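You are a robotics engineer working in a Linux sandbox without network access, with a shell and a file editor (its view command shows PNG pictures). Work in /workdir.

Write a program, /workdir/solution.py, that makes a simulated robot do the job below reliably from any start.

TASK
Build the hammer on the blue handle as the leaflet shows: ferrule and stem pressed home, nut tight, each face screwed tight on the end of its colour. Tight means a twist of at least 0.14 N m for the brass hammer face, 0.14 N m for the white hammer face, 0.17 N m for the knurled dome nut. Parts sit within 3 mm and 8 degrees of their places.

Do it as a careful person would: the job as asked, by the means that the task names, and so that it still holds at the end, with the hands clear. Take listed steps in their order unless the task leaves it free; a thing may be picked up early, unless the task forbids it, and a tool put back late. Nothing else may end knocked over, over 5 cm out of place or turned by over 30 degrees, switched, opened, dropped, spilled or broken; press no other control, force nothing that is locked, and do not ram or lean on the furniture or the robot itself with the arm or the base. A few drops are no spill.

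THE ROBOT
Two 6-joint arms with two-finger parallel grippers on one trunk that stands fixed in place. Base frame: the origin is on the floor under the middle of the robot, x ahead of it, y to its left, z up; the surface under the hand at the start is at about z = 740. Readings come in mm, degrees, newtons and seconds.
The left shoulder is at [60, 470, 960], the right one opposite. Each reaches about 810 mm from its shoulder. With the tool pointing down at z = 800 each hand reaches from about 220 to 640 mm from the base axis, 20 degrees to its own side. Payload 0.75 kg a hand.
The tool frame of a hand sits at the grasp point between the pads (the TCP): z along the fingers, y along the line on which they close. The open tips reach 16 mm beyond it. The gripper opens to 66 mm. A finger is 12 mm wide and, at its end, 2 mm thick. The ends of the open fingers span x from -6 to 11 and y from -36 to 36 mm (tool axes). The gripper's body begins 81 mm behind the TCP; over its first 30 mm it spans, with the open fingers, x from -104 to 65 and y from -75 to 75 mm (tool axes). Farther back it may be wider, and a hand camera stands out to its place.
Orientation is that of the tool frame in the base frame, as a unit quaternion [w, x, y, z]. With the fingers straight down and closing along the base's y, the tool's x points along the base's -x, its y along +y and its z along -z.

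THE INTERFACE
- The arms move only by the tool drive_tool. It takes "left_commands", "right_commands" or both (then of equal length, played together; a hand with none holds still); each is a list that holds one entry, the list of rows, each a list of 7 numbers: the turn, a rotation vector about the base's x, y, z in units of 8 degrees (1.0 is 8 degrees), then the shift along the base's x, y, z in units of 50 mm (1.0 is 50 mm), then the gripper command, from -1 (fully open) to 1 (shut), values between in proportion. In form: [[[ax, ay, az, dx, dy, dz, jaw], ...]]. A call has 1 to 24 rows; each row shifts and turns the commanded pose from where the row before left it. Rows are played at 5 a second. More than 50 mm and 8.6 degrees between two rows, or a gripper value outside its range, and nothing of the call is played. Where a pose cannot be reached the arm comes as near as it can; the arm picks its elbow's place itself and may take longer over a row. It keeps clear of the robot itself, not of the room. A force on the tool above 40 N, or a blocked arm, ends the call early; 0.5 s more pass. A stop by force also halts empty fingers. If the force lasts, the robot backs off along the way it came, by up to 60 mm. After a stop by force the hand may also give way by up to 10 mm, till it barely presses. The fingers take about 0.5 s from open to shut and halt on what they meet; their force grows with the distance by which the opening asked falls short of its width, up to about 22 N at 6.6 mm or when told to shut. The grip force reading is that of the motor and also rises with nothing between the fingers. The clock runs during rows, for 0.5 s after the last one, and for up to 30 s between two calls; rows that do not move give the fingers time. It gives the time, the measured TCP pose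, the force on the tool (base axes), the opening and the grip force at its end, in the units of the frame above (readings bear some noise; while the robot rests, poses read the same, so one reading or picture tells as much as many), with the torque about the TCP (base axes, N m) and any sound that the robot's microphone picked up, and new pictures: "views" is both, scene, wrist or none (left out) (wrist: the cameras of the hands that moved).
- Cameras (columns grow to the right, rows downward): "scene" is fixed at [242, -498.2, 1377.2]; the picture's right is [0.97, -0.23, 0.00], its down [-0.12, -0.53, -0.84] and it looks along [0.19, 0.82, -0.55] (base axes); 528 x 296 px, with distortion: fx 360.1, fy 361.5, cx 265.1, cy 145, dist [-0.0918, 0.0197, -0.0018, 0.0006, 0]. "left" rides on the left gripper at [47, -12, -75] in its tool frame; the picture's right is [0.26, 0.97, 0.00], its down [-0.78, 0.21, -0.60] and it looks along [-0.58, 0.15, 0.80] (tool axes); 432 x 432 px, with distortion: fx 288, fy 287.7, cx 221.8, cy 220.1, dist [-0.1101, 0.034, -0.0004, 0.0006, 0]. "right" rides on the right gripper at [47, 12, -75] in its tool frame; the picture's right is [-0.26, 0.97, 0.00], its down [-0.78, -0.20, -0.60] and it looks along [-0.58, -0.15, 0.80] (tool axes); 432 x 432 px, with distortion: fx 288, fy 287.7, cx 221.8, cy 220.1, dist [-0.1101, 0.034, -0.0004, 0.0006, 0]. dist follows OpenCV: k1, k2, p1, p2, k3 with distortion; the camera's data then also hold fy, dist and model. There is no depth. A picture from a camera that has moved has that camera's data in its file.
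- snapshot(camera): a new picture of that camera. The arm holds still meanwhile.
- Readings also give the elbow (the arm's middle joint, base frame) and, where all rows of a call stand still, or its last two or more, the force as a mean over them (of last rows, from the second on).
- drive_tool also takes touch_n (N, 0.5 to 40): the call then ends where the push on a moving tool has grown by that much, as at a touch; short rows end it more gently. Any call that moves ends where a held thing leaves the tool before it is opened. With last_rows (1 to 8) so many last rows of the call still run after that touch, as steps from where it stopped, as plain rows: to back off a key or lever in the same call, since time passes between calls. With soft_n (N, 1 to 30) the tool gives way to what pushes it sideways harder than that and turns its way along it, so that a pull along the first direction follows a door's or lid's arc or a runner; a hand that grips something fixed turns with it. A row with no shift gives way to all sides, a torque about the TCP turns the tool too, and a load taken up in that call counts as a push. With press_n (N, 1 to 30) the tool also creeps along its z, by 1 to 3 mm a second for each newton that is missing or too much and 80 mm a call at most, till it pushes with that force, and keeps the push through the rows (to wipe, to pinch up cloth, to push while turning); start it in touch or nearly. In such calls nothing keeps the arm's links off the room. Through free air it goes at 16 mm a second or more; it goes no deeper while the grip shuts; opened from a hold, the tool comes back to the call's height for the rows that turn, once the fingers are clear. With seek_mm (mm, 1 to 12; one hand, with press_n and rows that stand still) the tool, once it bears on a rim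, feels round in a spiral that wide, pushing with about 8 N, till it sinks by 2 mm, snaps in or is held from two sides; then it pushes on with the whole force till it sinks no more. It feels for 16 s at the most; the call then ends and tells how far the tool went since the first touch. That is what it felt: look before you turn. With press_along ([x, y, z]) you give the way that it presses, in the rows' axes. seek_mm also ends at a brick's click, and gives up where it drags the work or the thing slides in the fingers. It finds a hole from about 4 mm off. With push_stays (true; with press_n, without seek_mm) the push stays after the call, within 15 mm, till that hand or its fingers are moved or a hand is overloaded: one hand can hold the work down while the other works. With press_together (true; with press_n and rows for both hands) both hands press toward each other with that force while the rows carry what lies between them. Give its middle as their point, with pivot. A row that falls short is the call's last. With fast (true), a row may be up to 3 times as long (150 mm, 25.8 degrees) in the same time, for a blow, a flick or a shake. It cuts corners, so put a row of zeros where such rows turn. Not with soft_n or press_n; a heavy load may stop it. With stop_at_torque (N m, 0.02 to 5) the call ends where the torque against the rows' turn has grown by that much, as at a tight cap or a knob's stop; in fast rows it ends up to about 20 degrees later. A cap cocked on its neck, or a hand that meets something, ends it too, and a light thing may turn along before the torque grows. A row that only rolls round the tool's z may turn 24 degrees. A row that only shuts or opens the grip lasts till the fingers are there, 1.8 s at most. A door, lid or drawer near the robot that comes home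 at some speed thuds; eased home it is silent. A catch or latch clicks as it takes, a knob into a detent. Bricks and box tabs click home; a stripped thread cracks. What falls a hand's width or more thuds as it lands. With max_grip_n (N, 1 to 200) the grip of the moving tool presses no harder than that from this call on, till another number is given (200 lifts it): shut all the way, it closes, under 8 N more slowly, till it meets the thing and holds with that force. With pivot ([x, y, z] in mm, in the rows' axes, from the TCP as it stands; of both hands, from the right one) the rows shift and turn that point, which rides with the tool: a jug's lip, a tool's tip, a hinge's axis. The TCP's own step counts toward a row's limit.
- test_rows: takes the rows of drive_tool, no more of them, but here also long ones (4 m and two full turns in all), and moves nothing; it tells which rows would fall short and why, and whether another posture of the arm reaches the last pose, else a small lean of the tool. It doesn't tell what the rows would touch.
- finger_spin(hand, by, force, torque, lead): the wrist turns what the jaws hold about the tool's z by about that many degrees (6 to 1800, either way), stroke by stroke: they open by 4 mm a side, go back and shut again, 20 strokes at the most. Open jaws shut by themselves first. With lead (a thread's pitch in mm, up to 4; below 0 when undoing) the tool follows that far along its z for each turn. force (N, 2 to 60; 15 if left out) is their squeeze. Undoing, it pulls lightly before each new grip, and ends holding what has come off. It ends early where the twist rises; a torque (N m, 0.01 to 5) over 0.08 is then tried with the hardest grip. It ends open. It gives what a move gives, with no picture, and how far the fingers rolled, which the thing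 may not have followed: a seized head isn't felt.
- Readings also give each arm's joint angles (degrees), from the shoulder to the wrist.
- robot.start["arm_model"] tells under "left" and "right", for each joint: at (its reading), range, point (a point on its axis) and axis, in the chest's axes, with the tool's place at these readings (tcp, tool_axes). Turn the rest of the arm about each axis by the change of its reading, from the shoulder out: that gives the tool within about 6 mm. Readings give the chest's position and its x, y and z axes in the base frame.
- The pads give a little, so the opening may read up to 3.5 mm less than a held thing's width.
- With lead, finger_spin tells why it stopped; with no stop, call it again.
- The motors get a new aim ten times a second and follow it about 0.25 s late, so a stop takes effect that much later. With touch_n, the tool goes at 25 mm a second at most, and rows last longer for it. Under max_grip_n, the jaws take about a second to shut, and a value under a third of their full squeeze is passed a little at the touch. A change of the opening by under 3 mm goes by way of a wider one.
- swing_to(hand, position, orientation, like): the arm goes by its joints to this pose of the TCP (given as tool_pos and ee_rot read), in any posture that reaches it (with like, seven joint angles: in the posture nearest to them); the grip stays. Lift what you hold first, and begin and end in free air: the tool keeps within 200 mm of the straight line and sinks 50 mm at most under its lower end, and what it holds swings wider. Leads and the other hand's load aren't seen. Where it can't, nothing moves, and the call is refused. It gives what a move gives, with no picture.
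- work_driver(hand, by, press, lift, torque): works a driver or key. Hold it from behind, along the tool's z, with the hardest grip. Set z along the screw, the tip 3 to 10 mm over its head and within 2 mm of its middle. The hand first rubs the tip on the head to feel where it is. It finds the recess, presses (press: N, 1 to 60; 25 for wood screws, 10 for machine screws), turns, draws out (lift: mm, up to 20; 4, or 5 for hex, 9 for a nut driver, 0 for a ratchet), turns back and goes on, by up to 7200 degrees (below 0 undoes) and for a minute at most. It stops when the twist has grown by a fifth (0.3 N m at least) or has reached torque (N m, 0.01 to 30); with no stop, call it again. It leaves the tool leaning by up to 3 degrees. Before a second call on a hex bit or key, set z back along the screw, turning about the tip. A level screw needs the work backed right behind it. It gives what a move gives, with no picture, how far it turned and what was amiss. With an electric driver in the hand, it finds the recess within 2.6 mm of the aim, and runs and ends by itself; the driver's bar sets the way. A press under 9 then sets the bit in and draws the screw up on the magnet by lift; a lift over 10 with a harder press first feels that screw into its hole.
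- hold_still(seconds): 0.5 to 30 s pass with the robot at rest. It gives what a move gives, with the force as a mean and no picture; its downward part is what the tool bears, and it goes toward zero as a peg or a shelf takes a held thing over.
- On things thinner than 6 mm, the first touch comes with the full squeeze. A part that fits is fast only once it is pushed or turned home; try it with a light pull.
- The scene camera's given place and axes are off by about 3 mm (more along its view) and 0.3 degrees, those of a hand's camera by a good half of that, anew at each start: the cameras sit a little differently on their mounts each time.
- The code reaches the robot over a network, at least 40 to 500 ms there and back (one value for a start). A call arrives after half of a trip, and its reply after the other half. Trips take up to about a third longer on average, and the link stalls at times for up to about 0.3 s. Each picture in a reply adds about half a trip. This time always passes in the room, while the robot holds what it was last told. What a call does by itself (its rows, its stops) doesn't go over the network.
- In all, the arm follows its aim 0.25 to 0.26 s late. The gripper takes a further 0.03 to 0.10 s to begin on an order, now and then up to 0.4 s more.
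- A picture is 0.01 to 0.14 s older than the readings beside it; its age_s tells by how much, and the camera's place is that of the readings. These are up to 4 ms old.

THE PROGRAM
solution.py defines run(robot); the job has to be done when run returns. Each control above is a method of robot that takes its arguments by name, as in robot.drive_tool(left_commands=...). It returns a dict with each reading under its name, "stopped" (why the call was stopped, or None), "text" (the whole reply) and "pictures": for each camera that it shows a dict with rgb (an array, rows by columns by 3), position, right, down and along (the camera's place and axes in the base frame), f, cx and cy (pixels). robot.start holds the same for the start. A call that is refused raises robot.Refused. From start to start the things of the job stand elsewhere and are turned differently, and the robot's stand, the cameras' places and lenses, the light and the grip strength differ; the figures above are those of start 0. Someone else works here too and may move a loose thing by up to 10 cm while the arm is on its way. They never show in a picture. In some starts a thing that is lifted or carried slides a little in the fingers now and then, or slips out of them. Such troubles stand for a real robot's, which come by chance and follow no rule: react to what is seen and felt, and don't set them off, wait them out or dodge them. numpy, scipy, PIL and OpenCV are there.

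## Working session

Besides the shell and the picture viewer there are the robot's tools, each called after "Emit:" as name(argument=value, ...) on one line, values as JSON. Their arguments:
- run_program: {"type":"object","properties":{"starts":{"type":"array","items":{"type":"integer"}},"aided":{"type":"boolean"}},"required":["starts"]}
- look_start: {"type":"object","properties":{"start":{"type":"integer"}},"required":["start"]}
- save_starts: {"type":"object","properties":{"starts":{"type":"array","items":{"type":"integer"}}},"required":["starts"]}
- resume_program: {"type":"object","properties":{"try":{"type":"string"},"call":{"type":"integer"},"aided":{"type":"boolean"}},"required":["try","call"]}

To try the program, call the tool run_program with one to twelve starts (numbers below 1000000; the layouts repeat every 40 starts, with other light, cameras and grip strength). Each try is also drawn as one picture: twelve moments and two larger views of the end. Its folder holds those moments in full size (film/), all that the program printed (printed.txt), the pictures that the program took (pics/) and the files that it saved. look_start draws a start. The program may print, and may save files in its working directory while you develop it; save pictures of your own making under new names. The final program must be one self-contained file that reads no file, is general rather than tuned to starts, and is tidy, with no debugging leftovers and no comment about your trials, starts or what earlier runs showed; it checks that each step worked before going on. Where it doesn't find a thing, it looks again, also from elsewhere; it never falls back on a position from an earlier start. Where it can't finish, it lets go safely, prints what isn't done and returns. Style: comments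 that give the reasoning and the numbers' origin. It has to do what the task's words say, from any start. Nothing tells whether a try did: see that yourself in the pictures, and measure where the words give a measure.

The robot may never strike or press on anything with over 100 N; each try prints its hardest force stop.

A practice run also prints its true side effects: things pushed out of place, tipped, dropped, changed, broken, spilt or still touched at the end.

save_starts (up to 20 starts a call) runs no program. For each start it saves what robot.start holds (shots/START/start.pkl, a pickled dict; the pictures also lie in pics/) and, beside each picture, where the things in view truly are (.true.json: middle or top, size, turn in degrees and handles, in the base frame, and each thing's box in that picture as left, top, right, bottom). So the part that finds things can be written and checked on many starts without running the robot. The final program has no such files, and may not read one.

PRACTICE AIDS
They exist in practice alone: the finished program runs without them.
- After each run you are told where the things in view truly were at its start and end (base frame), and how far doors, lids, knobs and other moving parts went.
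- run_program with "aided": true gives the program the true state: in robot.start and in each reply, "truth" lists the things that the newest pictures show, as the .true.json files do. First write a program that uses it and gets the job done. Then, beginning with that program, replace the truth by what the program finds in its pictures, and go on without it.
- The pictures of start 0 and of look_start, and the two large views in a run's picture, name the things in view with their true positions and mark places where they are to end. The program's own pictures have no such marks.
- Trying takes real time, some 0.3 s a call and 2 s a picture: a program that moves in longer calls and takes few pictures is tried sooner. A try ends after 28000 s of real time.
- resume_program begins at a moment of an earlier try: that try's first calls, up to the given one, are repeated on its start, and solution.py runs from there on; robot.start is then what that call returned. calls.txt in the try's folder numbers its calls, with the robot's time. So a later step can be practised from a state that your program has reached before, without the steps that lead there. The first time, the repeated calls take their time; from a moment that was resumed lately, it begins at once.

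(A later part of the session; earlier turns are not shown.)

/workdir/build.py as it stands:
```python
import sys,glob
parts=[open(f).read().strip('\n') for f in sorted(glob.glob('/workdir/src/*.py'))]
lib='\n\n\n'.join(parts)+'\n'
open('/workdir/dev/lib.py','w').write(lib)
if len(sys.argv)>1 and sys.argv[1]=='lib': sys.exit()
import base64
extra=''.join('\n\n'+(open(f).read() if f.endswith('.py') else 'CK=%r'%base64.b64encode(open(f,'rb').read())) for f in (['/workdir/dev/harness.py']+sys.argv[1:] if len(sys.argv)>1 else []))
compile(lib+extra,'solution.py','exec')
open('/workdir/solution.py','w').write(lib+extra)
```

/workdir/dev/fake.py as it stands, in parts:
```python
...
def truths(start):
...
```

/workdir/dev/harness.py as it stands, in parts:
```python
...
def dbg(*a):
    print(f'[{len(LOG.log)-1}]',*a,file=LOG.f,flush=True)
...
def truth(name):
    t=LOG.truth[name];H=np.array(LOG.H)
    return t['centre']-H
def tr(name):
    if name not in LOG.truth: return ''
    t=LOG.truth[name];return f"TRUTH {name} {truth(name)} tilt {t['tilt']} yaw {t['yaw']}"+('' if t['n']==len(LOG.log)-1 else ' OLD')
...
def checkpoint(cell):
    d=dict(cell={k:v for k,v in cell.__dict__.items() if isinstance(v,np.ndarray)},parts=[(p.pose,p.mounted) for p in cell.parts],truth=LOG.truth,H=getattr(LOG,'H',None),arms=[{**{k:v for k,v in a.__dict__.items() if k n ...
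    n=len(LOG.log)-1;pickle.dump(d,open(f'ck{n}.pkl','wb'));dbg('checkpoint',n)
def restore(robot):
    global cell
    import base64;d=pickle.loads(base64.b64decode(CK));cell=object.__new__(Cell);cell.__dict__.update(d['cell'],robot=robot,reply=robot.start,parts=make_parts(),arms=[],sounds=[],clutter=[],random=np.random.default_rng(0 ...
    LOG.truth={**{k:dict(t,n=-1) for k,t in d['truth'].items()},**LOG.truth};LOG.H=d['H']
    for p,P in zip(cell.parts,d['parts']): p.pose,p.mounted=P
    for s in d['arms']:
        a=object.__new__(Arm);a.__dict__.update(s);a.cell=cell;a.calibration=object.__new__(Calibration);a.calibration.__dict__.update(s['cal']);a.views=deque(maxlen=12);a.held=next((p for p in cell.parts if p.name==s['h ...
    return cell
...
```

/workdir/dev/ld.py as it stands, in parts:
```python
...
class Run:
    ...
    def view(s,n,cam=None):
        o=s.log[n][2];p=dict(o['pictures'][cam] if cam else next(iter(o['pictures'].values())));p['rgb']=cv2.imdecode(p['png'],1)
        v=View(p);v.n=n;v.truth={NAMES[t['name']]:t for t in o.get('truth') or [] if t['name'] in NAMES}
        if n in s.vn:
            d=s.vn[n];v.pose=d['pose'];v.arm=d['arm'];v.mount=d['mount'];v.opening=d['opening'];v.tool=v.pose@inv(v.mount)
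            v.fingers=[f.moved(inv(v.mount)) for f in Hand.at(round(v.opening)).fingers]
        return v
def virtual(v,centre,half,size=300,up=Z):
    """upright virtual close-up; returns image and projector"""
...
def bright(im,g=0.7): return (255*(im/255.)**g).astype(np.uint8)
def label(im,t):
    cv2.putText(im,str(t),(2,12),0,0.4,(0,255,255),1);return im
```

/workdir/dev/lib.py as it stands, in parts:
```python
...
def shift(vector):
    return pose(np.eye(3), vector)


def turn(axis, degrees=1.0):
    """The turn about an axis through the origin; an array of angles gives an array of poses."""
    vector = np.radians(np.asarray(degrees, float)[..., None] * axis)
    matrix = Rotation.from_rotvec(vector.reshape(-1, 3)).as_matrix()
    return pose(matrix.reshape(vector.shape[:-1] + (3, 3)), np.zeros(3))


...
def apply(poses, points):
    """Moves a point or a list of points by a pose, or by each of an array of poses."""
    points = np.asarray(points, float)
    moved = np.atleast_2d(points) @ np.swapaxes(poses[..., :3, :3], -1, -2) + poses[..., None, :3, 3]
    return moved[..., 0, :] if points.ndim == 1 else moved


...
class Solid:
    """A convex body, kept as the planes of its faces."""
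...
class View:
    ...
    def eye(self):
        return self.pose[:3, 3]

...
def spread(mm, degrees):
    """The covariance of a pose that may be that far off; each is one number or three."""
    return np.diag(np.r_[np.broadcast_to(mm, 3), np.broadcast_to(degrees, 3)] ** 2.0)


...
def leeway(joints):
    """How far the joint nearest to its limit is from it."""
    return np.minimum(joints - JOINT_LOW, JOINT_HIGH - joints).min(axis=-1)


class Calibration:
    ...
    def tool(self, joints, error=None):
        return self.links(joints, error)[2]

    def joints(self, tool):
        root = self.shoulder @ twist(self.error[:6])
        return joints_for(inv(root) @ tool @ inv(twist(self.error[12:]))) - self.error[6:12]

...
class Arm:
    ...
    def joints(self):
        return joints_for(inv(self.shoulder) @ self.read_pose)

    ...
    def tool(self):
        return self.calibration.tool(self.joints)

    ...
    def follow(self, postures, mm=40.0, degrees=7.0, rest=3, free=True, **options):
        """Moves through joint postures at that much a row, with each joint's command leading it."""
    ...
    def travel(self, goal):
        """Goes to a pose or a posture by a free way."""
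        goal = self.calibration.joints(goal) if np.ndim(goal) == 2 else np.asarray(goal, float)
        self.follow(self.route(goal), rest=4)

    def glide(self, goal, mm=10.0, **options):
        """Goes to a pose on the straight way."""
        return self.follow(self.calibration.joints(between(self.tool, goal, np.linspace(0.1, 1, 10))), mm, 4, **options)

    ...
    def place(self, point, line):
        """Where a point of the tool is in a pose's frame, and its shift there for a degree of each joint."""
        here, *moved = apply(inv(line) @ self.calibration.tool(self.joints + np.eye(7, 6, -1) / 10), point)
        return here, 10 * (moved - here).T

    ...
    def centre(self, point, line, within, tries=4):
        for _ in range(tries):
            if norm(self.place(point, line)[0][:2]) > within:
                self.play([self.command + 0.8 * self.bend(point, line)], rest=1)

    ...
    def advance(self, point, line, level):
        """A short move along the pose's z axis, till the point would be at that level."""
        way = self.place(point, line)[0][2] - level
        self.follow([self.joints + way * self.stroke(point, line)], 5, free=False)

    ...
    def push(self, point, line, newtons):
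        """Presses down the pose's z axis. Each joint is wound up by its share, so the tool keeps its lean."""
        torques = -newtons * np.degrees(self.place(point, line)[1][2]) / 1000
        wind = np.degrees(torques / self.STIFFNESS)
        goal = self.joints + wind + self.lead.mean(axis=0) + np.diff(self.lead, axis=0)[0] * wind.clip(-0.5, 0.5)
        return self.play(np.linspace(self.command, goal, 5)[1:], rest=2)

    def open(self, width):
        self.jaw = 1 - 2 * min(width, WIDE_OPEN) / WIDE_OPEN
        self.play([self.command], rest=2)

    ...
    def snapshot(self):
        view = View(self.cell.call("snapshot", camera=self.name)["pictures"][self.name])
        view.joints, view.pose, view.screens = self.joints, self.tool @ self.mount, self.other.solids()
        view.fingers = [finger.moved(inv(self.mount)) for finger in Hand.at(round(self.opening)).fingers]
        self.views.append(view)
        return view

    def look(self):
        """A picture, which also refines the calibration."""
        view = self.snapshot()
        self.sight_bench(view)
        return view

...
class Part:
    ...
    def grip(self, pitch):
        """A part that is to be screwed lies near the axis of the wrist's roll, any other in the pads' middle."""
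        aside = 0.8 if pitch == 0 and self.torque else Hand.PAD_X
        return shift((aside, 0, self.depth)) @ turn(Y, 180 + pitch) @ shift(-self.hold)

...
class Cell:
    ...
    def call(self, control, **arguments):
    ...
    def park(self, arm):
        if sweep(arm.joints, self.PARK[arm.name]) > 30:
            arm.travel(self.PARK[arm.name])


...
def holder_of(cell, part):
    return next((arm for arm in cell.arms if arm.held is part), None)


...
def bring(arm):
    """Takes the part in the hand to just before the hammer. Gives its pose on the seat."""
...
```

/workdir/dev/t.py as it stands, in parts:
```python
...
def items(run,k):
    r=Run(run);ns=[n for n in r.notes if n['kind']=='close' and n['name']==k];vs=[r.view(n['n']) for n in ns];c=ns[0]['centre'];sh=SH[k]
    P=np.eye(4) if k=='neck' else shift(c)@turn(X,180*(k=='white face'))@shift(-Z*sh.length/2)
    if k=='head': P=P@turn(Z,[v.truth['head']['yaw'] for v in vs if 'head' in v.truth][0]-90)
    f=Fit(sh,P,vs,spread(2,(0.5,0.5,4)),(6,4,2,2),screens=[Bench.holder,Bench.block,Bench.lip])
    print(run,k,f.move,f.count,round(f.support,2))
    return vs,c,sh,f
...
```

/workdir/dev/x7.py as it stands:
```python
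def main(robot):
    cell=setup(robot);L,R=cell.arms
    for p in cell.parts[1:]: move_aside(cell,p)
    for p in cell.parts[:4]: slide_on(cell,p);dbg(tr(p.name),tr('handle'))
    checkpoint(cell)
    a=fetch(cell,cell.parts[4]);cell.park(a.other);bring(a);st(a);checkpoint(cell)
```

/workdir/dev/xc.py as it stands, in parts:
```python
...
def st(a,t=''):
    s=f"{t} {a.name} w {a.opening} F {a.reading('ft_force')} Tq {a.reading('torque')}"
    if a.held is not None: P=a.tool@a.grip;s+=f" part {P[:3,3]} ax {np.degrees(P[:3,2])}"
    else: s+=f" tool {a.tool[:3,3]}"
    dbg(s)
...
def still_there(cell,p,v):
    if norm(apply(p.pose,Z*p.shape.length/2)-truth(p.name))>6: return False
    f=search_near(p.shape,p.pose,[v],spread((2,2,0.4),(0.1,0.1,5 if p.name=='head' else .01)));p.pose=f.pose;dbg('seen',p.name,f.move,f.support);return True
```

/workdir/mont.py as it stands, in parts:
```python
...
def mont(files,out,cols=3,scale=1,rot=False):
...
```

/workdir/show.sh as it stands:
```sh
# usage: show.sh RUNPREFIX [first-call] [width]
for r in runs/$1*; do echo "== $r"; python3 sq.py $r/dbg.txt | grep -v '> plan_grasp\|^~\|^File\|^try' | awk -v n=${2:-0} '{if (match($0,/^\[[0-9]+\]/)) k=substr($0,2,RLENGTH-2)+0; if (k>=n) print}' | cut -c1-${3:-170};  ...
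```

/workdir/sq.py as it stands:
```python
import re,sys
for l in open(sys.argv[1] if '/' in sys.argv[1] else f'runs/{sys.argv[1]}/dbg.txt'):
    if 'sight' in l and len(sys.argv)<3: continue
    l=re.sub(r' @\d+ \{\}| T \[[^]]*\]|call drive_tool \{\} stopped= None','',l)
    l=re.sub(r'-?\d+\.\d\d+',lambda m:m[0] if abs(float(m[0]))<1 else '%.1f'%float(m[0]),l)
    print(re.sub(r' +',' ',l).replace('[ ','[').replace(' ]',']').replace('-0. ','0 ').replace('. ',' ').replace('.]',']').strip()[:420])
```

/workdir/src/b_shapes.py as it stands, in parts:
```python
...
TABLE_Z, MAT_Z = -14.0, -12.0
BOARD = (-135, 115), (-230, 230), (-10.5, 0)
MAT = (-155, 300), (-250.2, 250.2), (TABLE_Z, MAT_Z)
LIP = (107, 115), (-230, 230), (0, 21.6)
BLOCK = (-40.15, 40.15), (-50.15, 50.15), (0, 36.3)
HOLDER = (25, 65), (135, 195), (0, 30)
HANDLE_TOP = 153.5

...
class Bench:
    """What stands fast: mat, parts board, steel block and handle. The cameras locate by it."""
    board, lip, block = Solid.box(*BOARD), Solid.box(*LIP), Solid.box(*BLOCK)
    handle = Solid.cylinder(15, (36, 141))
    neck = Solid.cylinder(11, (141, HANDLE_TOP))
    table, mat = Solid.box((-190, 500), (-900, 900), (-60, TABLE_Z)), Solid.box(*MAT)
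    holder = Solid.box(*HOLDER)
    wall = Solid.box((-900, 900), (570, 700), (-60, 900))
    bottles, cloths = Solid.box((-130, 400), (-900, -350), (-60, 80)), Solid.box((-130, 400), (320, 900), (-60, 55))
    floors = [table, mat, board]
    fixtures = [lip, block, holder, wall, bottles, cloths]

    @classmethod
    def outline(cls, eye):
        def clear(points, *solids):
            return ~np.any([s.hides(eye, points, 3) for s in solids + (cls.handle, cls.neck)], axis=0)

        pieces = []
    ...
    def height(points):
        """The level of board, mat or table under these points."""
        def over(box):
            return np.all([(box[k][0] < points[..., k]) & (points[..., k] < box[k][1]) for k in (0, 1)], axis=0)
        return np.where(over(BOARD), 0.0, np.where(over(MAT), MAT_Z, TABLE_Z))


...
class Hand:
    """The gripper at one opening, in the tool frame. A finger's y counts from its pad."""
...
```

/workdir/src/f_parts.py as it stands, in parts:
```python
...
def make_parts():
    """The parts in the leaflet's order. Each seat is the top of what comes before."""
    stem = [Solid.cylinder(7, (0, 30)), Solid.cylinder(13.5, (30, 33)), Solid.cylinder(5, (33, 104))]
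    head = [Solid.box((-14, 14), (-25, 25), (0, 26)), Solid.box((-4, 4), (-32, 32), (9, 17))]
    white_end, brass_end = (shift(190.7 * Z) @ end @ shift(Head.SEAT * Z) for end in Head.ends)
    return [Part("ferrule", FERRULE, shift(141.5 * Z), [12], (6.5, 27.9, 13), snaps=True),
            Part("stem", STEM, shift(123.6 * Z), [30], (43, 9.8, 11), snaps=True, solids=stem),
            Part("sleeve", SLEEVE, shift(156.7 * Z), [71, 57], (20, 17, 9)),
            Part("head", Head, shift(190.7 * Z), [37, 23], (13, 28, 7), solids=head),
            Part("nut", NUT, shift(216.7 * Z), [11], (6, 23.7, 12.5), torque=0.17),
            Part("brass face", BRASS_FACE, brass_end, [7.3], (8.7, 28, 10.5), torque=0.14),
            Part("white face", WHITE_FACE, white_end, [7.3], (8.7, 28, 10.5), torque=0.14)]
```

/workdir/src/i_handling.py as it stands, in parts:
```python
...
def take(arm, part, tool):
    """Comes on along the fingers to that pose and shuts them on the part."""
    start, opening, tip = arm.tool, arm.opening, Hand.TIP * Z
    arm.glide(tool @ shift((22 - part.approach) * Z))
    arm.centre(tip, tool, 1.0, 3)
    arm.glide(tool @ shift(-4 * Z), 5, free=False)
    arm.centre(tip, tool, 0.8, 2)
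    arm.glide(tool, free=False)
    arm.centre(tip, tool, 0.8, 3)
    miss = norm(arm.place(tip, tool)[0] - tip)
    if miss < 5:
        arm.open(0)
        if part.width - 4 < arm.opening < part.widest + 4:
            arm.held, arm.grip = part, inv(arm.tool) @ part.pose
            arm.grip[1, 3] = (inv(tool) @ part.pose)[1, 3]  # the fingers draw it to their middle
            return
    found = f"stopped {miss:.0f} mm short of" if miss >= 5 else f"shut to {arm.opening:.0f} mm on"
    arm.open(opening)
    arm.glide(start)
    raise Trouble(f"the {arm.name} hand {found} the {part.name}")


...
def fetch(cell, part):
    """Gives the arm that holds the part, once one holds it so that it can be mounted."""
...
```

```bash
cd /workdir && python3 - <<'E'
import re
def sub(f,a,b):
    s=open(f).read();assert a in s,(f,a);open(f,'w').write(s.replace(a,b))
sub('src/b_shapes.py',"HANDLE_TOP = 153.5","REST = (20, 64), (-145, -125), (0, 8)\nHANDLE_TOP = 153.5")
sub('src/b_shapes.py',"    holder = Solid.box(*HOLDER)\n","    holder, rest = Solid.box(*HOLDER), Solid.box(*REST)\n")
sub('src/b_shapes.py',"floors = [table, mat, board]","floors = [table, mat, board, rest]")
sub('src/b_shapes.py','''        """The level of board, mat or table under these points."""
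        def over(box):
            return np.all([(box[k][0] < points[..., k]) & (points[..., k] < box[k][1]) for k in (0, 1)], axis=0)
        return np.where(over(BOARD), 0.0, np.where(over(MAT), MAT_Z, TABLE_Z))
''','''        """The level of what is under these points."""
        level = np.full(points.shape[:-1], TABLE_Z)
        for box in (MAT, BOARD, REST, LIP, HOLDER, BLOCK):
            over = np.all([(box[k][0] < points[..., k]) & (points[..., k] < box[k][1]) for k in (0, 1)], axis=0)
            level = np.where(over, box[2][1], level)
        return level
''')
sub('src/f_parts.py',"(6.5, 27.9, 13)","(7, 27.9, 13.6)")
sub('src/f_parts.py',"(13, 28, 7)","(14, 28, 8.5)")
sub('src/i_handling.py','''    arm.glide(tool, free=False)
    arm.centre(tip, tool, 0.8, 3)
''','''    for _ in range(2):
        if arm.place(tip, tool)[0][2] < Hand.TIP - 1.5:
            arm.glide(tool @ shift(-0.7 * Z), free=False)  # short moves run on by about that much
    arm.centre(tip, tool, 0.8, 3)
''')
sub('dev/xc.py',"spread((2,2,0.4),","spread((2,2,0.02),")
sub('dev/x7.py',"    a=fetch(cell,cell.parts[4]);cell.park(a.other);bring(a);st(a);checkpoint(cell)","    a=fetch(cell,cell.parts[4]);cell.park(a.other);cell.seat=bring(a);st(a);checkpoint(cell)")
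E
python3 build.py dev/xc.py dev/x7.py; python3 - <<'E'
from dev.fake import *
for s in (6,38,5,0):
    t=truths(s);print(s,t['handle']['centre'],{k:(v['c'].round().tolist(),v['tilt']) for k,v in t.items() if k in('ferrule','stem','sleeve','nut','brass face','white face')})
E
```

```text
6 [435.0, 155.0, 833.0] {'sleeve': ([-42.0, 201.0, 17.0], 0), 'ferrule': ([-109.0, 48.0, 6.0], 0), 'stem': ([-132.0, 147.0, 52.0], 0), 'nut': ([3.0, -276.0, -5.0], 0), 'brass face': ([-107.0, -81.0, 9.0], 0), 'white face': ([-25.0, -142.0, 9.0], 0)}
38 [385.0, 55.0, 833.0] {'sleeve': ([9.0, 245.0, 5.0], 0), 'ferrule': ([-82.0, 39.0, 6.0], 0), 'stem': ([80.0, 60.0, 52.0], 0), 'nut': ([42.0, -264.0, -5.0], 0), 'brass face': ([-5.0, -167.0, 9.0], 0), 'white face': ([-86.0, -270.0, -5.0], 0)}
5 [435.0, 55.0, 833.0] {'sleeve': ([-19.0, 97.0, 17.0], 0), 'ferrule': ([-122.0, -139.0, 6.0], 0), 'stem': ([91.0, -13.0, 52.0], 0), 'nut': ([-84.0, -229.0, 9.0], 0), 'brass face': ([-87.0, -63.0, 9.0], 0), 'white face': ([-27.0, -106.0, 9.0], 0)}
0 [485.0, 155.0, 833.0] {'sleeve': ([91.0, 141.0, 17.0], 0), 'ferrule': ([-117.0, 101.0, 6.0], 0), 'stem': ([-85.0, 261.0, 38.0], 0), 'nut': ([-28.0, 98.0, 9.0], 0), 'brass face': ([-115.0, 172.0, 9.0], 0), 'white face': ([-30.0, -167.0, 9.0], 0)}
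```

Emit:
run_program(starts=[6,38], aided=true)

```text
start 6: the program ran to its end; ended at 341 s after 186 calls; force stops 0; side effects: hammer nut is still touched; picture: runs/027_start6/film.png
truly, at the start (base frame, mm): copper neck sleeve middle [393.0, 356.0, 771.0], turned -52.0 degrees; black hammer head middle [477.0, 20.0, 775.0], turned 99.0 degrees; hammer ferrule middle [326.0, 203.0, 760.0], turned -170.0 degrees; steel hammer stem middle [303.0, 302.0, 806.0], turned 76.0 degrees; knurled dome nut middle [438.0, -121.0, 749.0], turned 4.0 degrees; brass hammer face middle [328.0, 74.0, 763.0], turned 16.0 degrees; white hammer face middle [410.0, 13.0, 763.0], turned 33.0 degrees; drilled hammer handle middle [435.0, 155.0, 833.0], turned -90.0 degrees; orange tin lid middle [350.0, -148.0, 747.0], turned -90.0 degrees; orange tin lid middle [440.0, -159.0, 747.0], turned -99.0 degrees; steel holding block middle [435.0, 155.0, 772.0], turned -90.0 degrees; small wax tin middle [350.0, -235.0, 758.0], turned -90.0 degrees; small wax tin middle [440.0, -235.0, 758.0], turned -90.0 degrees; hammer parts board middle [425.0, 155.0, 761.0], turned -90.0 degrees; polish bottle middle [350.0, -315.0, 783.0], turned -90.0 degrees; polish bottle middle [440.0, -315.0, 783.0], turned -90.0 degrees
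truly, at the end (base frame, mm): black hammer head middle [435.0, 155.0, 958.0], turned 92.0 degrees; knurled dome nut middle [434.0, 155.0, 992.0], turned 44.0 degrees; brass hammer face middle [328.0, 74.0, 763.0], turned 16.0 degrees; white hammer face middle [410.0, 13.0, 763.0], turned 33.0 degrees; drilled hammer handle middle [435.0, 155.0, 833.0], turned -89.0 degrees; steel holding block middle [435.0, 155.0, 772.0], turned -90.0 degrees; hammer parts board middle [425.0, 155.0, 761.0], turned -90.0 degrees; hammer leaflet middle [675.0, 162.0, 875.0], turned -91.0 degrees; polish bottle middle [440.0, -315.0, 783.0], turned -90.0 degrees; polish bottle middle [350.0, -315.0, 783.0], turned -90.0 degrees; small wax tin middle [440.0, -235.0, 758.0], turned -90.0 degrees; brown polish stand middle [540.0, -256.0, 755.0], turned -90.0 degrees; small wax tin middle [350.0, -235.0, 758.0], turned -90.0 degrees; orange tin lid middle [350.0, -148.0, 747.0], turned -90.0 degrees; orange tin lid middle [440.0, -162.0, 747.0], turned -96.0 degrees; orange t-shirt middle [505.0, -594.0, 752.0], its own corners (two of the hem, then the upper outer ends) [[311.0, -591.0, 745.0], [308.0, -604.0, 765.0], [459.0, -676.0, 759.0], [454.0, -514.0, 759.0]], the middle of its top edge [615.0, -608.0, 759.0], 37% lying open
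calls 187 real 316 cpu 11

start 38: the program ran to its end; ended at 333 s after 159 calls; force stops 0; side effects: hammer nut is still touched; hammer nut does not stay where it was left; picture: runs/027_start38/film.png
truly, at the start (base frame, mm): copper neck sleeve middle [394.0, 300.0, 759.0], turned -64.0 degrees; black hammer head middle [427.0, -80.0, 775.0], turned 111.0 degrees; hammer ferrule middle [303.0, 94.0, 760.0], turned 145.0 degrees; steel hammer stem middle [465.0, 115.0, 806.0], turned -19.0 degrees; knurled dome nut middle [427.0, -209.0, 749.0], turned 13.0 degrees; brass hammer face middle [380.0, -112.0, 763.0], turned -50.0 degrees; white hammer face middle [299.0, -215.0, 749.0], turned -34.0 degrees; drilled hammer handle middle [385.0, 55.0, 833.0], turned -90.0 degrees; orange tin lid middle [274.0, -252.0, 747.0], turned -61.0 degrees; orange tin lid middle [390.0, -248.0, 747.0], turned -90.0 degrees; steel holding block middle [385.0, 55.0, 772.0], turned -90.0 degrees; small wax tin middle [300.0, -335.0, 758.0], turned -90.0 degrees; hammer parts board middle [375.0, 55.0, 761.0], turned -90.0 degrees; small wax tin middle [390.0, -335.0, 758.0], turned -90.0 degrees; polish bottle middle [300.0, -415.0, 783.0], turned -90.0 degrees; polish bottle middle [390.0, -415.0, 783.0], turned -90.0 degrees
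truly, at the end (base frame, mm): copper neck sleeve middle [385.0, 55.0, 928.0], turned -169.0 degrees; black hammer head middle [384.0, 56.0, 958.0], turned -22.0 degrees; hammer ferrule middle [385.0, 55.0, 901.0], turned 160.0 degrees; steel hammer stem middle [385.0, 55.0, 929.0], turned -124.0 degrees; knurled dome nut middle [385.0, 55.0, 994.0], turned 149.0 degrees; brass hammer face middle [380.0, -112.0, 763.0], turned -50.0 degrees; white hammer face middle [299.0, -215.0, 749.0], turned -34.0 degrees; drilled hammer handle middle [385.0, 55.0, 833.0], turned -90.0 degrees; steel holding block middle [385.0, 55.0, 772.0], turned -90.0 degrees; hammer parts board middle [375.0, 55.0, 761.0], turned -90.0 degrees; hammer leaflet middle [648.0, 62.0, 875.0], turned -92.0 degrees; pink cloth middle [586.0, 434.0, 764.0], its own corners [[591.0, 541.0, 741.0], [580.0, 447.0, 741.0], [524.0, 396.0, 782.0], [570.0, 500.0, 751.0]], 23% lying open; yellow duster middle [343.0, 487.0, 761.0], its own corners [[388.0, 379.0, 741.0], [382.0, 458.0, 741.0], [291.0, 576.0, 743.0], [341.0, 396.0, 750.0]], 19% lying open; orange tin lid middle [390.0, -248.0, 747.0], turned -90.0 degrees; orange tin lid middle [274.0, -252.0, 747.0], turned -61.0 degrees
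calls 160 real 299 cpu 9
```

```bash
cd /workdir && bash show.sh 027 28 150 | grep -v "plan_grasp\|seen\|> release\|> bring\|> take"; ls runs/027*/ck*
```

```text
== runs/027_start38
[39] inhand left at [1.7 0.29 15.6] pitch 0.5 w 26.5 108 0.78 centre [-85.7 39.9 45.1] tilt 0.6 TRUTH ferrule [-83 40 48] tilt 0 yaw 145.0
[41] inhand left at [1.8 0.15 15.4] pitch 0.2 w 26.5 107 0.76 centre [2.5 3.2 180.2] tilt 0.3 TRUTH ferrule [5 3 182] tilt 0 yaw 160.0
[45] > pass_ledge left t 110
[56] > press_home left t 139
[57] heard: snap
[61] TRUTH ferrule [0 0 147] tilt 0 yaw 160.0 TRUTH handle [0 0 79] tilt 0 yaw -90.0
[73] inhand left at [3.6 0.01 9.1] pitch 0.8 w 8.5 117 0.61 centre [79.9 61.5 94.7] tilt 0.6 TRUTH stem [80 62 93] tilt 1 yaw -19.0
[76] inhand left at [3.9 0.22 9.2] pitch 0.2 w 8.5 117 0.64 centre [-1.1 -2.7 227.5] tilt 1.0 TRUTH stem [0 -2 226] tilt 1 yaw -125.0
[77] > pass_ledge left t 180
[80] heard: snap
[80] > press_home left t 186
[85] TRUTH stem [0 0 175] tilt 0 yaw -124.0 TRUTH handle [0 0 79] tilt 0 yaw -90.0
[100] inhand left at [2.8 0.23 8.1] pitch 9.4 w 16.3 78 0.7 centre [9.5 245.1 50.6] tilt 0.8 TRUTH sleeve [10 245 51] tilt 0 yaw -64.0
[102] inhand left at [3.1 0.2 7.6] pitch 9.5 w 16.3 78 0.76 centre [-2.3 -2.0 271.3] tilt 0.1 TRUTH sleeve [-2 -2 271] tilt 1 yaw -169.0
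[105] > pass_ledge left t 231
[106] > pass_ledge left t 233
[113] TRUTH sleeve [0 0 174] tilt 0 yaw -169.0 TRUTH handle [0 0 79] tilt 0 yaw -90.0
[128] inhand right at [3.6 0.07 7.5] pitch 30.1 w 27.6 239 0.54 centre [37.9 -137.9 57.7] tilt 1.7 TRUTH head [39 -137 57] tilt 89 yaw -135.0
[130] inhand right at [3.6 -0.02 6.6] pitch 30.3 w 27.6 239 0.57 centre [-2.0 1.2 260.4] tilt 0.6 TRUTH head [-1 1 259] tilt 90 yaw 161.0
[134] > pass_ledge right t 288
[135] > pass_ledge right t 290
[142] TRUTH head [-1 1 204] tilt 90 yaw -22.0 TRUTH handle [0 0 79] tilt 0 yaw -90.0
[142] checkpoint 142
[155] inhand right at [4.3 -0.06 12.9] pitch 20.2 w 22.5 42 0.86 centre [41.2 -264.8 41.2] tilt 0.9 TRUTH nut [42 -264 40] tilt 0 yaw 14.0
[158] inhand right at [4.1 -0.11 13.3] pitch 18.1 w 22.5 41 0.78 centre [0.35 -0.5 258.6] tilt 2.6 TRUTH nut [1 0 257] tilt 1 yaw 148.0
[159] right w 22.5 F [1.1 2.3 3.6] Tq [-0.17 -0.03 -0.02] part [-0.41 0.14 232.3] ax [-0.35 0.07 57.3]
[159] checkpoint 159
== runs/027_start6
[28] leaflet 0.9131856894362799 [143.4 8.6 -5.2 0.36 29.7 -1.0]
[39] inhand left at [3.7 0.19 13.6] pitch 0.3 w 26.0 109 0.96 centre [-109.1 49.4 50.4] tilt 0.4 TRUTH ferrule [-109 49 50] tilt 0 yaw -170.0
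[41] inhand left at [3.6 0.23 13.8] pitch 0.2 w 26.0 108 0.93 centre [2.7 2.2 178.3] tilt 0.1 TRUTH ferrule [3 2 178] tilt 0 yaw -169.0
[42] > pass_ledge left t 98
[44] heard: snap
[44] > press_home left t 101
[49] TRUTH ferrule [0 0 147] tilt 0 yaw -169.0 TRUTH handle [0 0 79] tilt 0 yaw -89.0
[62] inhand left at [2.0 0.13 10.3] pitch 0.6 w 8.6 140 0.82 centre [-131.9 147.5 98.9] tilt 0.0 TRUTH stem [-132 147 98] tilt 0 yaw 76.0
[64] inhand left at [2.0 0.16 10.3] pitch 0.7 w 8.6 140 0.79 centre [0.5 -0.86 222.4] tilt 0.5 TRUTH stem [1 -1 221] tilt 1 yaw -14.0
[65] > pass_ledge left t 136
[68] heard: snap
[68] > press_home left t 141
[73] TRUTH stem [0 1 175] tilt 0 yaw -14.0 TRUTH handle [0 1 79] tilt 0 yaw -89.0
[83] inhand left at [3.0 0.19 7.1] pitch 0.2 w 16.1 82 0.78 centre [-41.8 200.8 62.2] tilt 0.3 TRUTH sleeve [-42 201 62] tilt 0 yaw -53.0
[85] inhand left at [3.0 0.18 7.1] pitch 0.1 w 16.1 82 0.78 centre [-2.2 -4.0 262.5] tilt 0.2 TRUTH sleeve [-2 -4 262] tilt 0 yaw -98.0
[86] > pass_ledge left t 173
[87] > pass_ledge left t 175
[94] TRUTH sleeve [0 0 174] tilt 0 yaw -98.0 TRUTH handle [0 0 79] tilt 0 yaw -89.0
[111] inhand right at [3.5 -0.4 9.7] pitch 29.8 w 27.7 223 0.72 centre [38.6 -138.3 51.8] tilt 0.6 TRUTH head [39 -138 53] tilt 89 yaw -133.0
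[111] > put_down right t 214
[113] inhand right at [3.4 -0.51 9.6] pitch 30.1 w 27.7 224 0.69 centre [-106.3 -161.2 57.3] tilt 0.7 TRUTH head [-106 -161 59] tilt 89 yaw -81.0
[131] inhand left at [2.9 0.14 8.5] pitch 0.4 w 27.7 261 0.62 centre [-104.2 -157.2 51.1] tilt 1.9 TRUTH head [-105 -157 50] tilt 91 yaw 117.0
[133] inhand left at [2.9 0.17 8.4] pitch 0.5 w 27.7 262 0.64 centre [0.12 1.0 262.9] tilt 0.1 TRUTH head [1 1 262] tilt 89 yaw -116.0
[137] > pass_ledge left t 258
[138] > pass_ledge left t 260
[146] TRUTH head [0 0 204] tilt 90 yaw 82.0 TRUTH handle [0 0 79] tilt 0 yaw -89.0
[146] checkpoint 146
[157] inhand right at [2.5 0.24 9.4] pitch 13.8 w 22.4 45 0.83 centre [-1.2 -276.1 38.2] tilt 14.7 TRUTH nut [-1 -278 36] tilt 0 yaw 2.0
[157] > put_down right t 291
[159] inhand right at [2.6 0.23 9.3] pitch 14.3 w 22.4 46 0.83 centre [-106.8 -157.8 53.0] tilt 0.8 TRUTH nut [-107 -159 50] tilt 14 yaw 1.0
[180] inhand left at [3.5 0.09 11.8] pitch 13.8 w 22.6 46 0.88 centre [-32.0 -203.7 48.6] tilt 4.4 TRUTH nut [-32 -203 47] tilt 1 yaw -17.0
[182] inhand left at [3.8 -0.06 11.1] pitch 15.1 w 22.6 46 0.86 centre [-1.1 0.16 263.9] tilt 2.2 TRUTH nut [-1 0 262] tilt 4 yaw 43.0
[186] left w 22.6 F [-7.1 7.4 -2.3] Tq [0.09 0.03 -0.08] part [-0.9 1.0 230.9] ax [0.27 -0.26 57.3]
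[186] checkpoint 186
runs/027_start38/ck142.pkl
runs/027_start38/ck159.pkl
runs/027_start6/ck146.pkl
runs/027_start6/ck186.pkl
```

```bash
cd /workdir
cat > dev/x8.py <<'E'
def twirl(a,axis,deg,lead=0,**o):
    f=np.linspace(0,1,int(abs(deg)/5)+2)[1:]
    tools=axis@shift(-np.outer(f*lead*deg/360,Z))@turn(Z,-deg*f)@inv(axis)@a.tool
    q=a.calibration.joints(tools);ok=np.cumprod((leeway(q)>0)&(abs(np.diff(q,axis=0,prepend=[a.joints])).max(1)<30))>0
    dbg('twirl',deg*ok.mean())
    if ok.any(): return a.follow(q[ok],free=False,**o)
def T(a,*names):
    v=a.snapshot();st(a);dbg(a.joints,*[tr(n)[6:] for n in names])
def main(robot):
    cell=restore(robot);L,R=cell.arms;p=cell.parts[4];a=holder_of(cell,p);seat=cell.seat
    foot=a.grip[:3,3]
    T(a,'nut','head','handle')
    a.centre(foot,seat,0.6)
    a.advance(foot,seat,11-5);T(a,'nut','head','handle')
    a.push(foot,seat,4);T(a,'nut','head','handle')
    for k in range(3):
        twirl(a,seat,45,1.25);T(a,'nut','head','handle');a.push(foot,seat,3)
    a.push(foot,seat,0)
    a.open(38);T(a,'nut','head','handle');a.held=None;p.mounted=True;p.pose=seat
    a.glide(a.tool@shift(-50*Z))
    if a is R: cell.park(R)
    L.open(36)
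    tools=shift(6*Z)@seat@p.rolls@inv(p.grip(0));q=L.calibration.joints(tools);k=abs(q[:,5]).argmin();dbg(q[k])
    L.travel(shift(35*Z)@tools[k]);L.look();T(L,'nut','head','handle')
    cell.goal=shift((truth('nut')[2]-9-216.7-6)*Z)@tools[k]
    L.glide(cell.goal);L.centre(Hand.TIP*Z,cell.goal,0.7);checkpoint(cell)
    o=cell.call('finger_spin',hand='left',by=360,lead=1.25,force=15);dbg(o['text']);T(L,'nut','head','handle')
E
python3 build.py runs/027_start6/ck186.pkl dev/xc.py dev/x8.py
```

```text
(no output)
```

Emit:
resume_program(try="027_start6", call=186, aided=true)

```text
start 6: the program ran to its end; ended at 441 s after 34 calls; force stops 0; side effects: none; picture: runs/028_start6/film.png
truly, at the start (base frame, mm): copper neck sleeve middle [393.0, 356.0, 771.0], turned -52.0 degrees; black hammer head middle [477.0, 20.0, 775.0], turned 99.0 degrees; hammer ferrule middle [326.0, 203.0, 760.0], turned -170.0 degrees; steel hammer stem middle [303.0, 302.0, 806.0], turned 76.0 degrees; knurled dome nut middle [438.0, -121.0, 749.0], turned 4.0 degrees; brass hammer face middle [328.0, 74.0, 763.0], turned 16.0 degrees; white hammer face middle [410.0, 13.0, 763.0], turned 33.0 degrees; drilled hammer handle middle [435.0, 155.0, 833.0], turned -90.0 degrees; orange tin lid middle [350.0, -148.0, 747.0], turned -90.0 degrees; orange tin lid middle [440.0, -159.0, 747.0], turned -99.0 degrees; steel holding block middle [435.0, 155.0, 772.0], turned -90.0 degrees; small wax tin middle [350.0, -235.0, 758.0], turned -90.0 degrees; small wax tin middle [440.0, -235.0, 758.0], turned -90.0 degrees; hammer parts board middle [425.0, 155.0, 761.0], turned -90.0 degrees; polish bottle middle [350.0, -315.0, 783.0], turned -90.0 degrees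; polish bottle middle [440.0, -315.0, 783.0], turned -90.0 degrees
truly, at the end (base frame, mm): black hammer head middle [436.0, 155.0, 958.0], turned 8.0 degrees; hammer ferrule middle [435.0, 155.0, 901.0], turned 112.0 degrees; knurled dome nut middle [435.0, 155.0, 987.0], turned -164.0 degrees; brass hammer face middle [328.0, 74.0, 763.0], turned 16.0 degrees; white hammer face middle [410.0, 13.0, 763.0], turned 33.0 degrees; drilled hammer handle middle [435.0, 155.0, 833.0], turned -168.0 degrees; steel holding block middle [435.0, 155.0, 772.0], turned -90.0 degrees; hammer parts board middle [425.0, 155.0, 761.0], turned -90.0 degrees; hammer leaflet middle [675.0, 162.0, 875.0], turned -91.0 degrees; polish bottle middle [440.0, -315.0, 783.0], turned -90.0 degrees; polish bottle middle [350.0, -315.0, 783.0], turned -90.0 degrees; small wax tin middle [440.0, -235.0, 758.0], turned -90.0 degrees; brown polish stand middle [540.0, -256.0, 755.0], turned -90.0 degrees; small wax tin middle [350.0, -235.0, 758.0], turned -90.0 degrees; orange tin lid middle [350.0, -148.0, 747.0], turned -90.0 degrees; orange tin lid middle [440.0, -162.0, 747.0], turned -96.0 degrees
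calls 35 real 105 cpu 1
```

```bash
cd /workdir && bash show.sh 028 0 220
```

```text
== runs/028_start6
[1] left w 22.6 F [-7.7 8.5 -2] Tq [0.11 0.01 -0.05] part [-1.3 1.0 230.8] ax [0.38 -0.24 57.3]
[1] [-47.3 23.6 70.0 16.2 83.7 110.0] nut [-1 0 238] tilt 5 yaw 44.0 head [0 0 204] tilt 90 yaw 92.0 handle [0 0 79] tilt 0 yaw -89.0
[7] left w 22.6 F [-3.2 3.9 3.5] Tq [0.02 0.16 -0.06] part [0.16 0.65 227.4] ax [0.12 -0.68 57.3]
[7] [-47.4 24.0 70.1 16.7 83.3 110.0] nut [0 0 234] tilt 6 yaw 43.0 head [0 0 204] tilt 90 yaw -167.0 handle [0 1 79] tilt 0 yaw -89.0
[9] left w 22.6 F [4 -3.6 9] Tq [-0.01 -0.04 -0.05] part [-1.4 -2.9 226.2] ax [0.58 0 57.3]
[9] [-47.5 24.2 69.9 15.9 83.2 109.9] nut [-1 -3 234] tilt 1 yaw 42.0 head [-1 -3 204] tilt 91 yaw 71.0 handle [0 0 80] tilt 1 yaw -89.0
[9] twirl 45.0
[11] left w 22.4 F [7.8 -10.5 -0.4] Tq [0.09 0.14 0.12] part [-4.0 -2.5 226.4] ax [0.26 -0.22 57.3]
[11] [-44.5 16.5 81.8 9.3 69.1 157.3] nut [-4 -2 234] tilt 1 yaw -4.0 head [-3 -2 204] tilt 91 yaw 31.0 handle [-1 0 80] tilt 1 yaw -96.0
[12] twirl 4.5
[14] left w 22.4 F [8.5 -10.4 0.2] Tq [0.12 0.11 0.13] part [-5 -2.8 226.5] ax [0.38 -0.21 57.3]
[14] [-44.0 16.0 82.4 8.1 68.5 162.2] nut [-5 -3 234] tilt 2 yaw -8.0 head [-4 -3 204] tilt 91 yaw 29.0 handle [-1 -1 80] tilt 2 yaw -97.0
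[15] twirl 4.5
[17] left w 22.4 F [8.3 -10.6 0.1] Tq [0.14 0.2 0.15] part [-5.7 -3.0 226.0] ax [0.66 -0.47 57.3]
[17] [-43.6 15.9 82.5 6.9 68.3 167.1] nut [-6 -3 234] tilt 2 yaw -13.0 head [-5 -3 204] tilt 91 yaw 25.0 handle [-1 -1 80] tilt 2 yaw -97.0
[21] left w 38.4 F [0.6 -0.2 -1.5] Tq [-0.08 0.01 -0.04] part [-6.9 -2.0 226.5] ax [0.77 -0.5 57.3]
[21] [-43.6 15.7 82.8 6.9 68.4 167.2] nut [0 0 233] tilt 0 yaw -13.0 head [1 0 204] tilt 90 yaw 114.0 handle [0 0 79] tilt 0 yaw -98.0
[23] [-40.8 27.6 63.3 1.8 89.1 -2.2]
[27] left w 36.5 F [-10.2 9 -5.4] Tq [-0.13 0 -0.15] tool [0.39 -0.68 274.9]
[27] [-40.7 27.8 56.5 1.6 95.5 -2.4] nut [0 0 233] tilt 0 yaw -13.0 head [1 0 204] tilt 90 yaw 114.0 handle [0 0 79] tilt 0 yaw -98.0
[32] checkpoint 32
[33] call finger_spin {'hand': 'left', 'by': 360, 'lead': 1.2, 'force': 15} stopped= the force on the tool changed by as much as was asked; the commanded pose is now the measured one stopped: the force on the tool change
[33] time_s: 441.2
left_tool_pos: [433.9, 152.3, 997.3]
left_ee_rot: [-0.014, 0.951, -0.309, 0.007]
left_ft_force: [-3.4, 3.0, -3.4]
left_torque: [-0.16, -0.07, 0.08]
left_gripper_width: 65.9
left_grasp_force: 0.0
left_joint angles: [41.1, 27.2, 0.0, 63.2, -1.8, 89.4, -174.9]
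left_elbow: [202.9, 345.0, 1199.0]
right_tool_pos: [450.6, -366.8, 1100.3]
right_ee_rot: [0.137, -0.129, 0.982, 0.017]
right_ft_force: [1.3, -0.1, -0.4]
right_torque: [0.02, 0.02, 0.0]
right_gripper_width: 37.4
right_grasp_force: 0.1
right_joint angles: [14.9, -1.6, 0.0, 85.7, -0.1, 80.1, -0.2]
right_elbow: [109.0, -457.1, 1262.1]
chest position: [-0.1, 0.0, 960.0]
chest axes: [[1.0, 0.0, 0.0], [0.0, 1.0, 0.0], [0.0, 0.0, 1.0]]
stopped: the force on the tool changed by as much as was asked; the commanded pose is now the measured one
fingers rolled: 152.0
strokes: 4
[34] left w 65.9 F [-3.4 3 -3.4] Tq [-0.16 -0.07 0.08] tool [-1.9 -1.9 245.2]
[34] [-41.1 27.2 63.4 1.8 89.4 174.9] nut [0 0 233] tilt 0 yaw -164.0 head [1 0 204] tilt 90 yaw 8.0 handle [0 0 79] tilt 0 yaw -168.0
```

View /workdir/runs/028_start6/film.png

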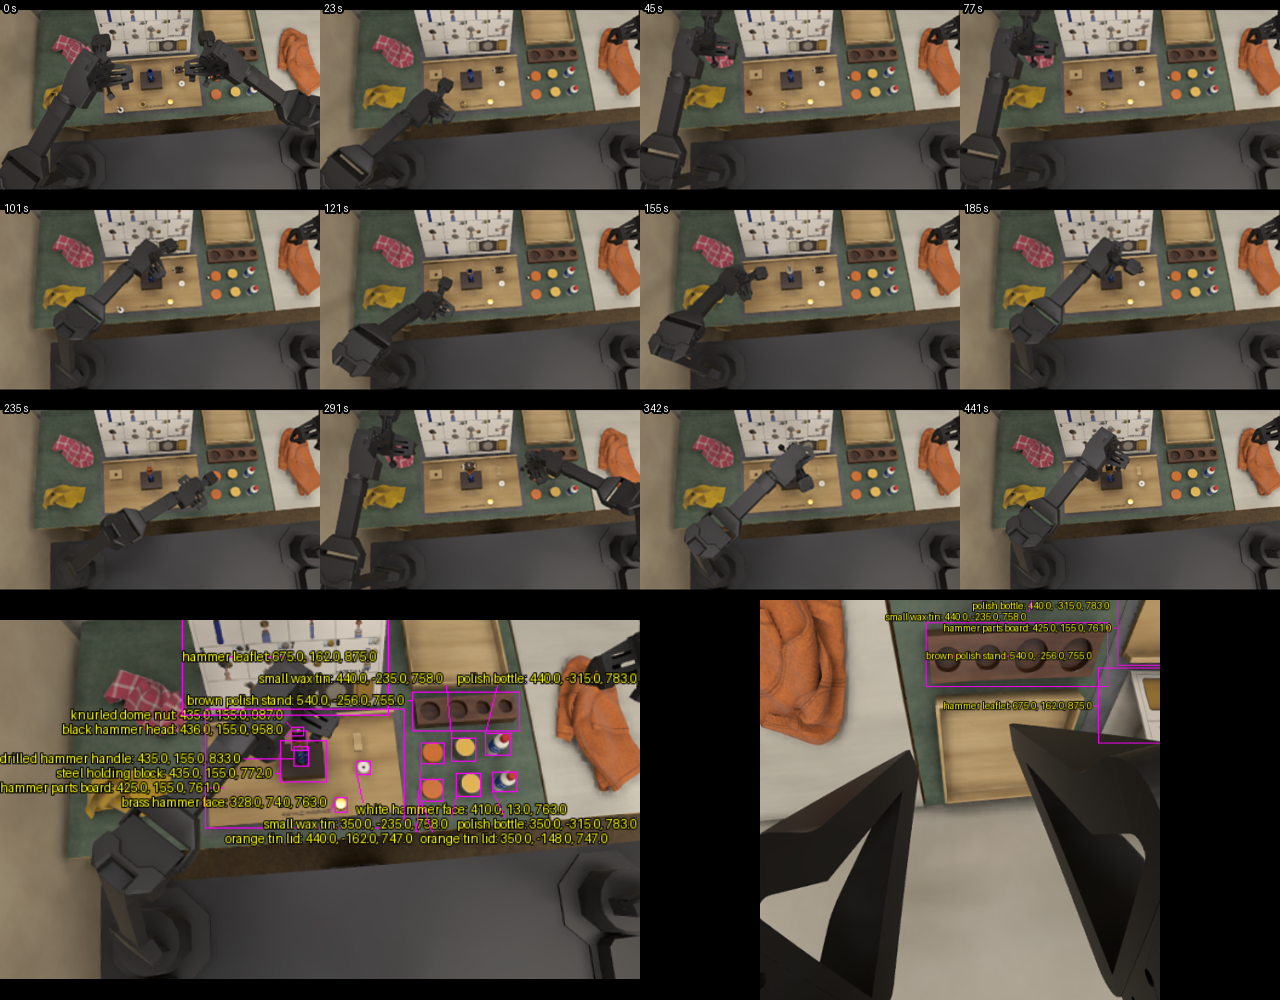

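```bash
cd /workdir && rm -f v/* && cat > t.py <<'E'
from dev.ld import *
r=Run('028_start6')
ims=[label(bright(r.view(n).rgb[::-1,::-1,::-1].copy()),n) for n in (1,21,27,34)]
r=Run('012_start0')
c=np.array([0,0,45.]);best=[]
for name in ['012_start0','012_start19','012_start27']:
  r=Run(name)
  for n in r.vn:
    P=r.vn[n]['pose'];loc=apply(inv(P),c)
    if loc[2]>0 and abs(loc[0]/loc[2])<0.5 and -0.6<loc[1]/loc[2]<0.6: best.append((norm(loc),n,r))
for d,n,r in sorted(best,key=lambda b:b[0])[:4]:
    v=r.view(n);im,pr=virtual(v,c,55,432);ims.append(label(bright(im,.55),f'{r.name} {n} {v.eye.round()}'))
mont(ims,'v/a.png',4,0.85)
E
python3 t.py
```

```text
(no output)
```

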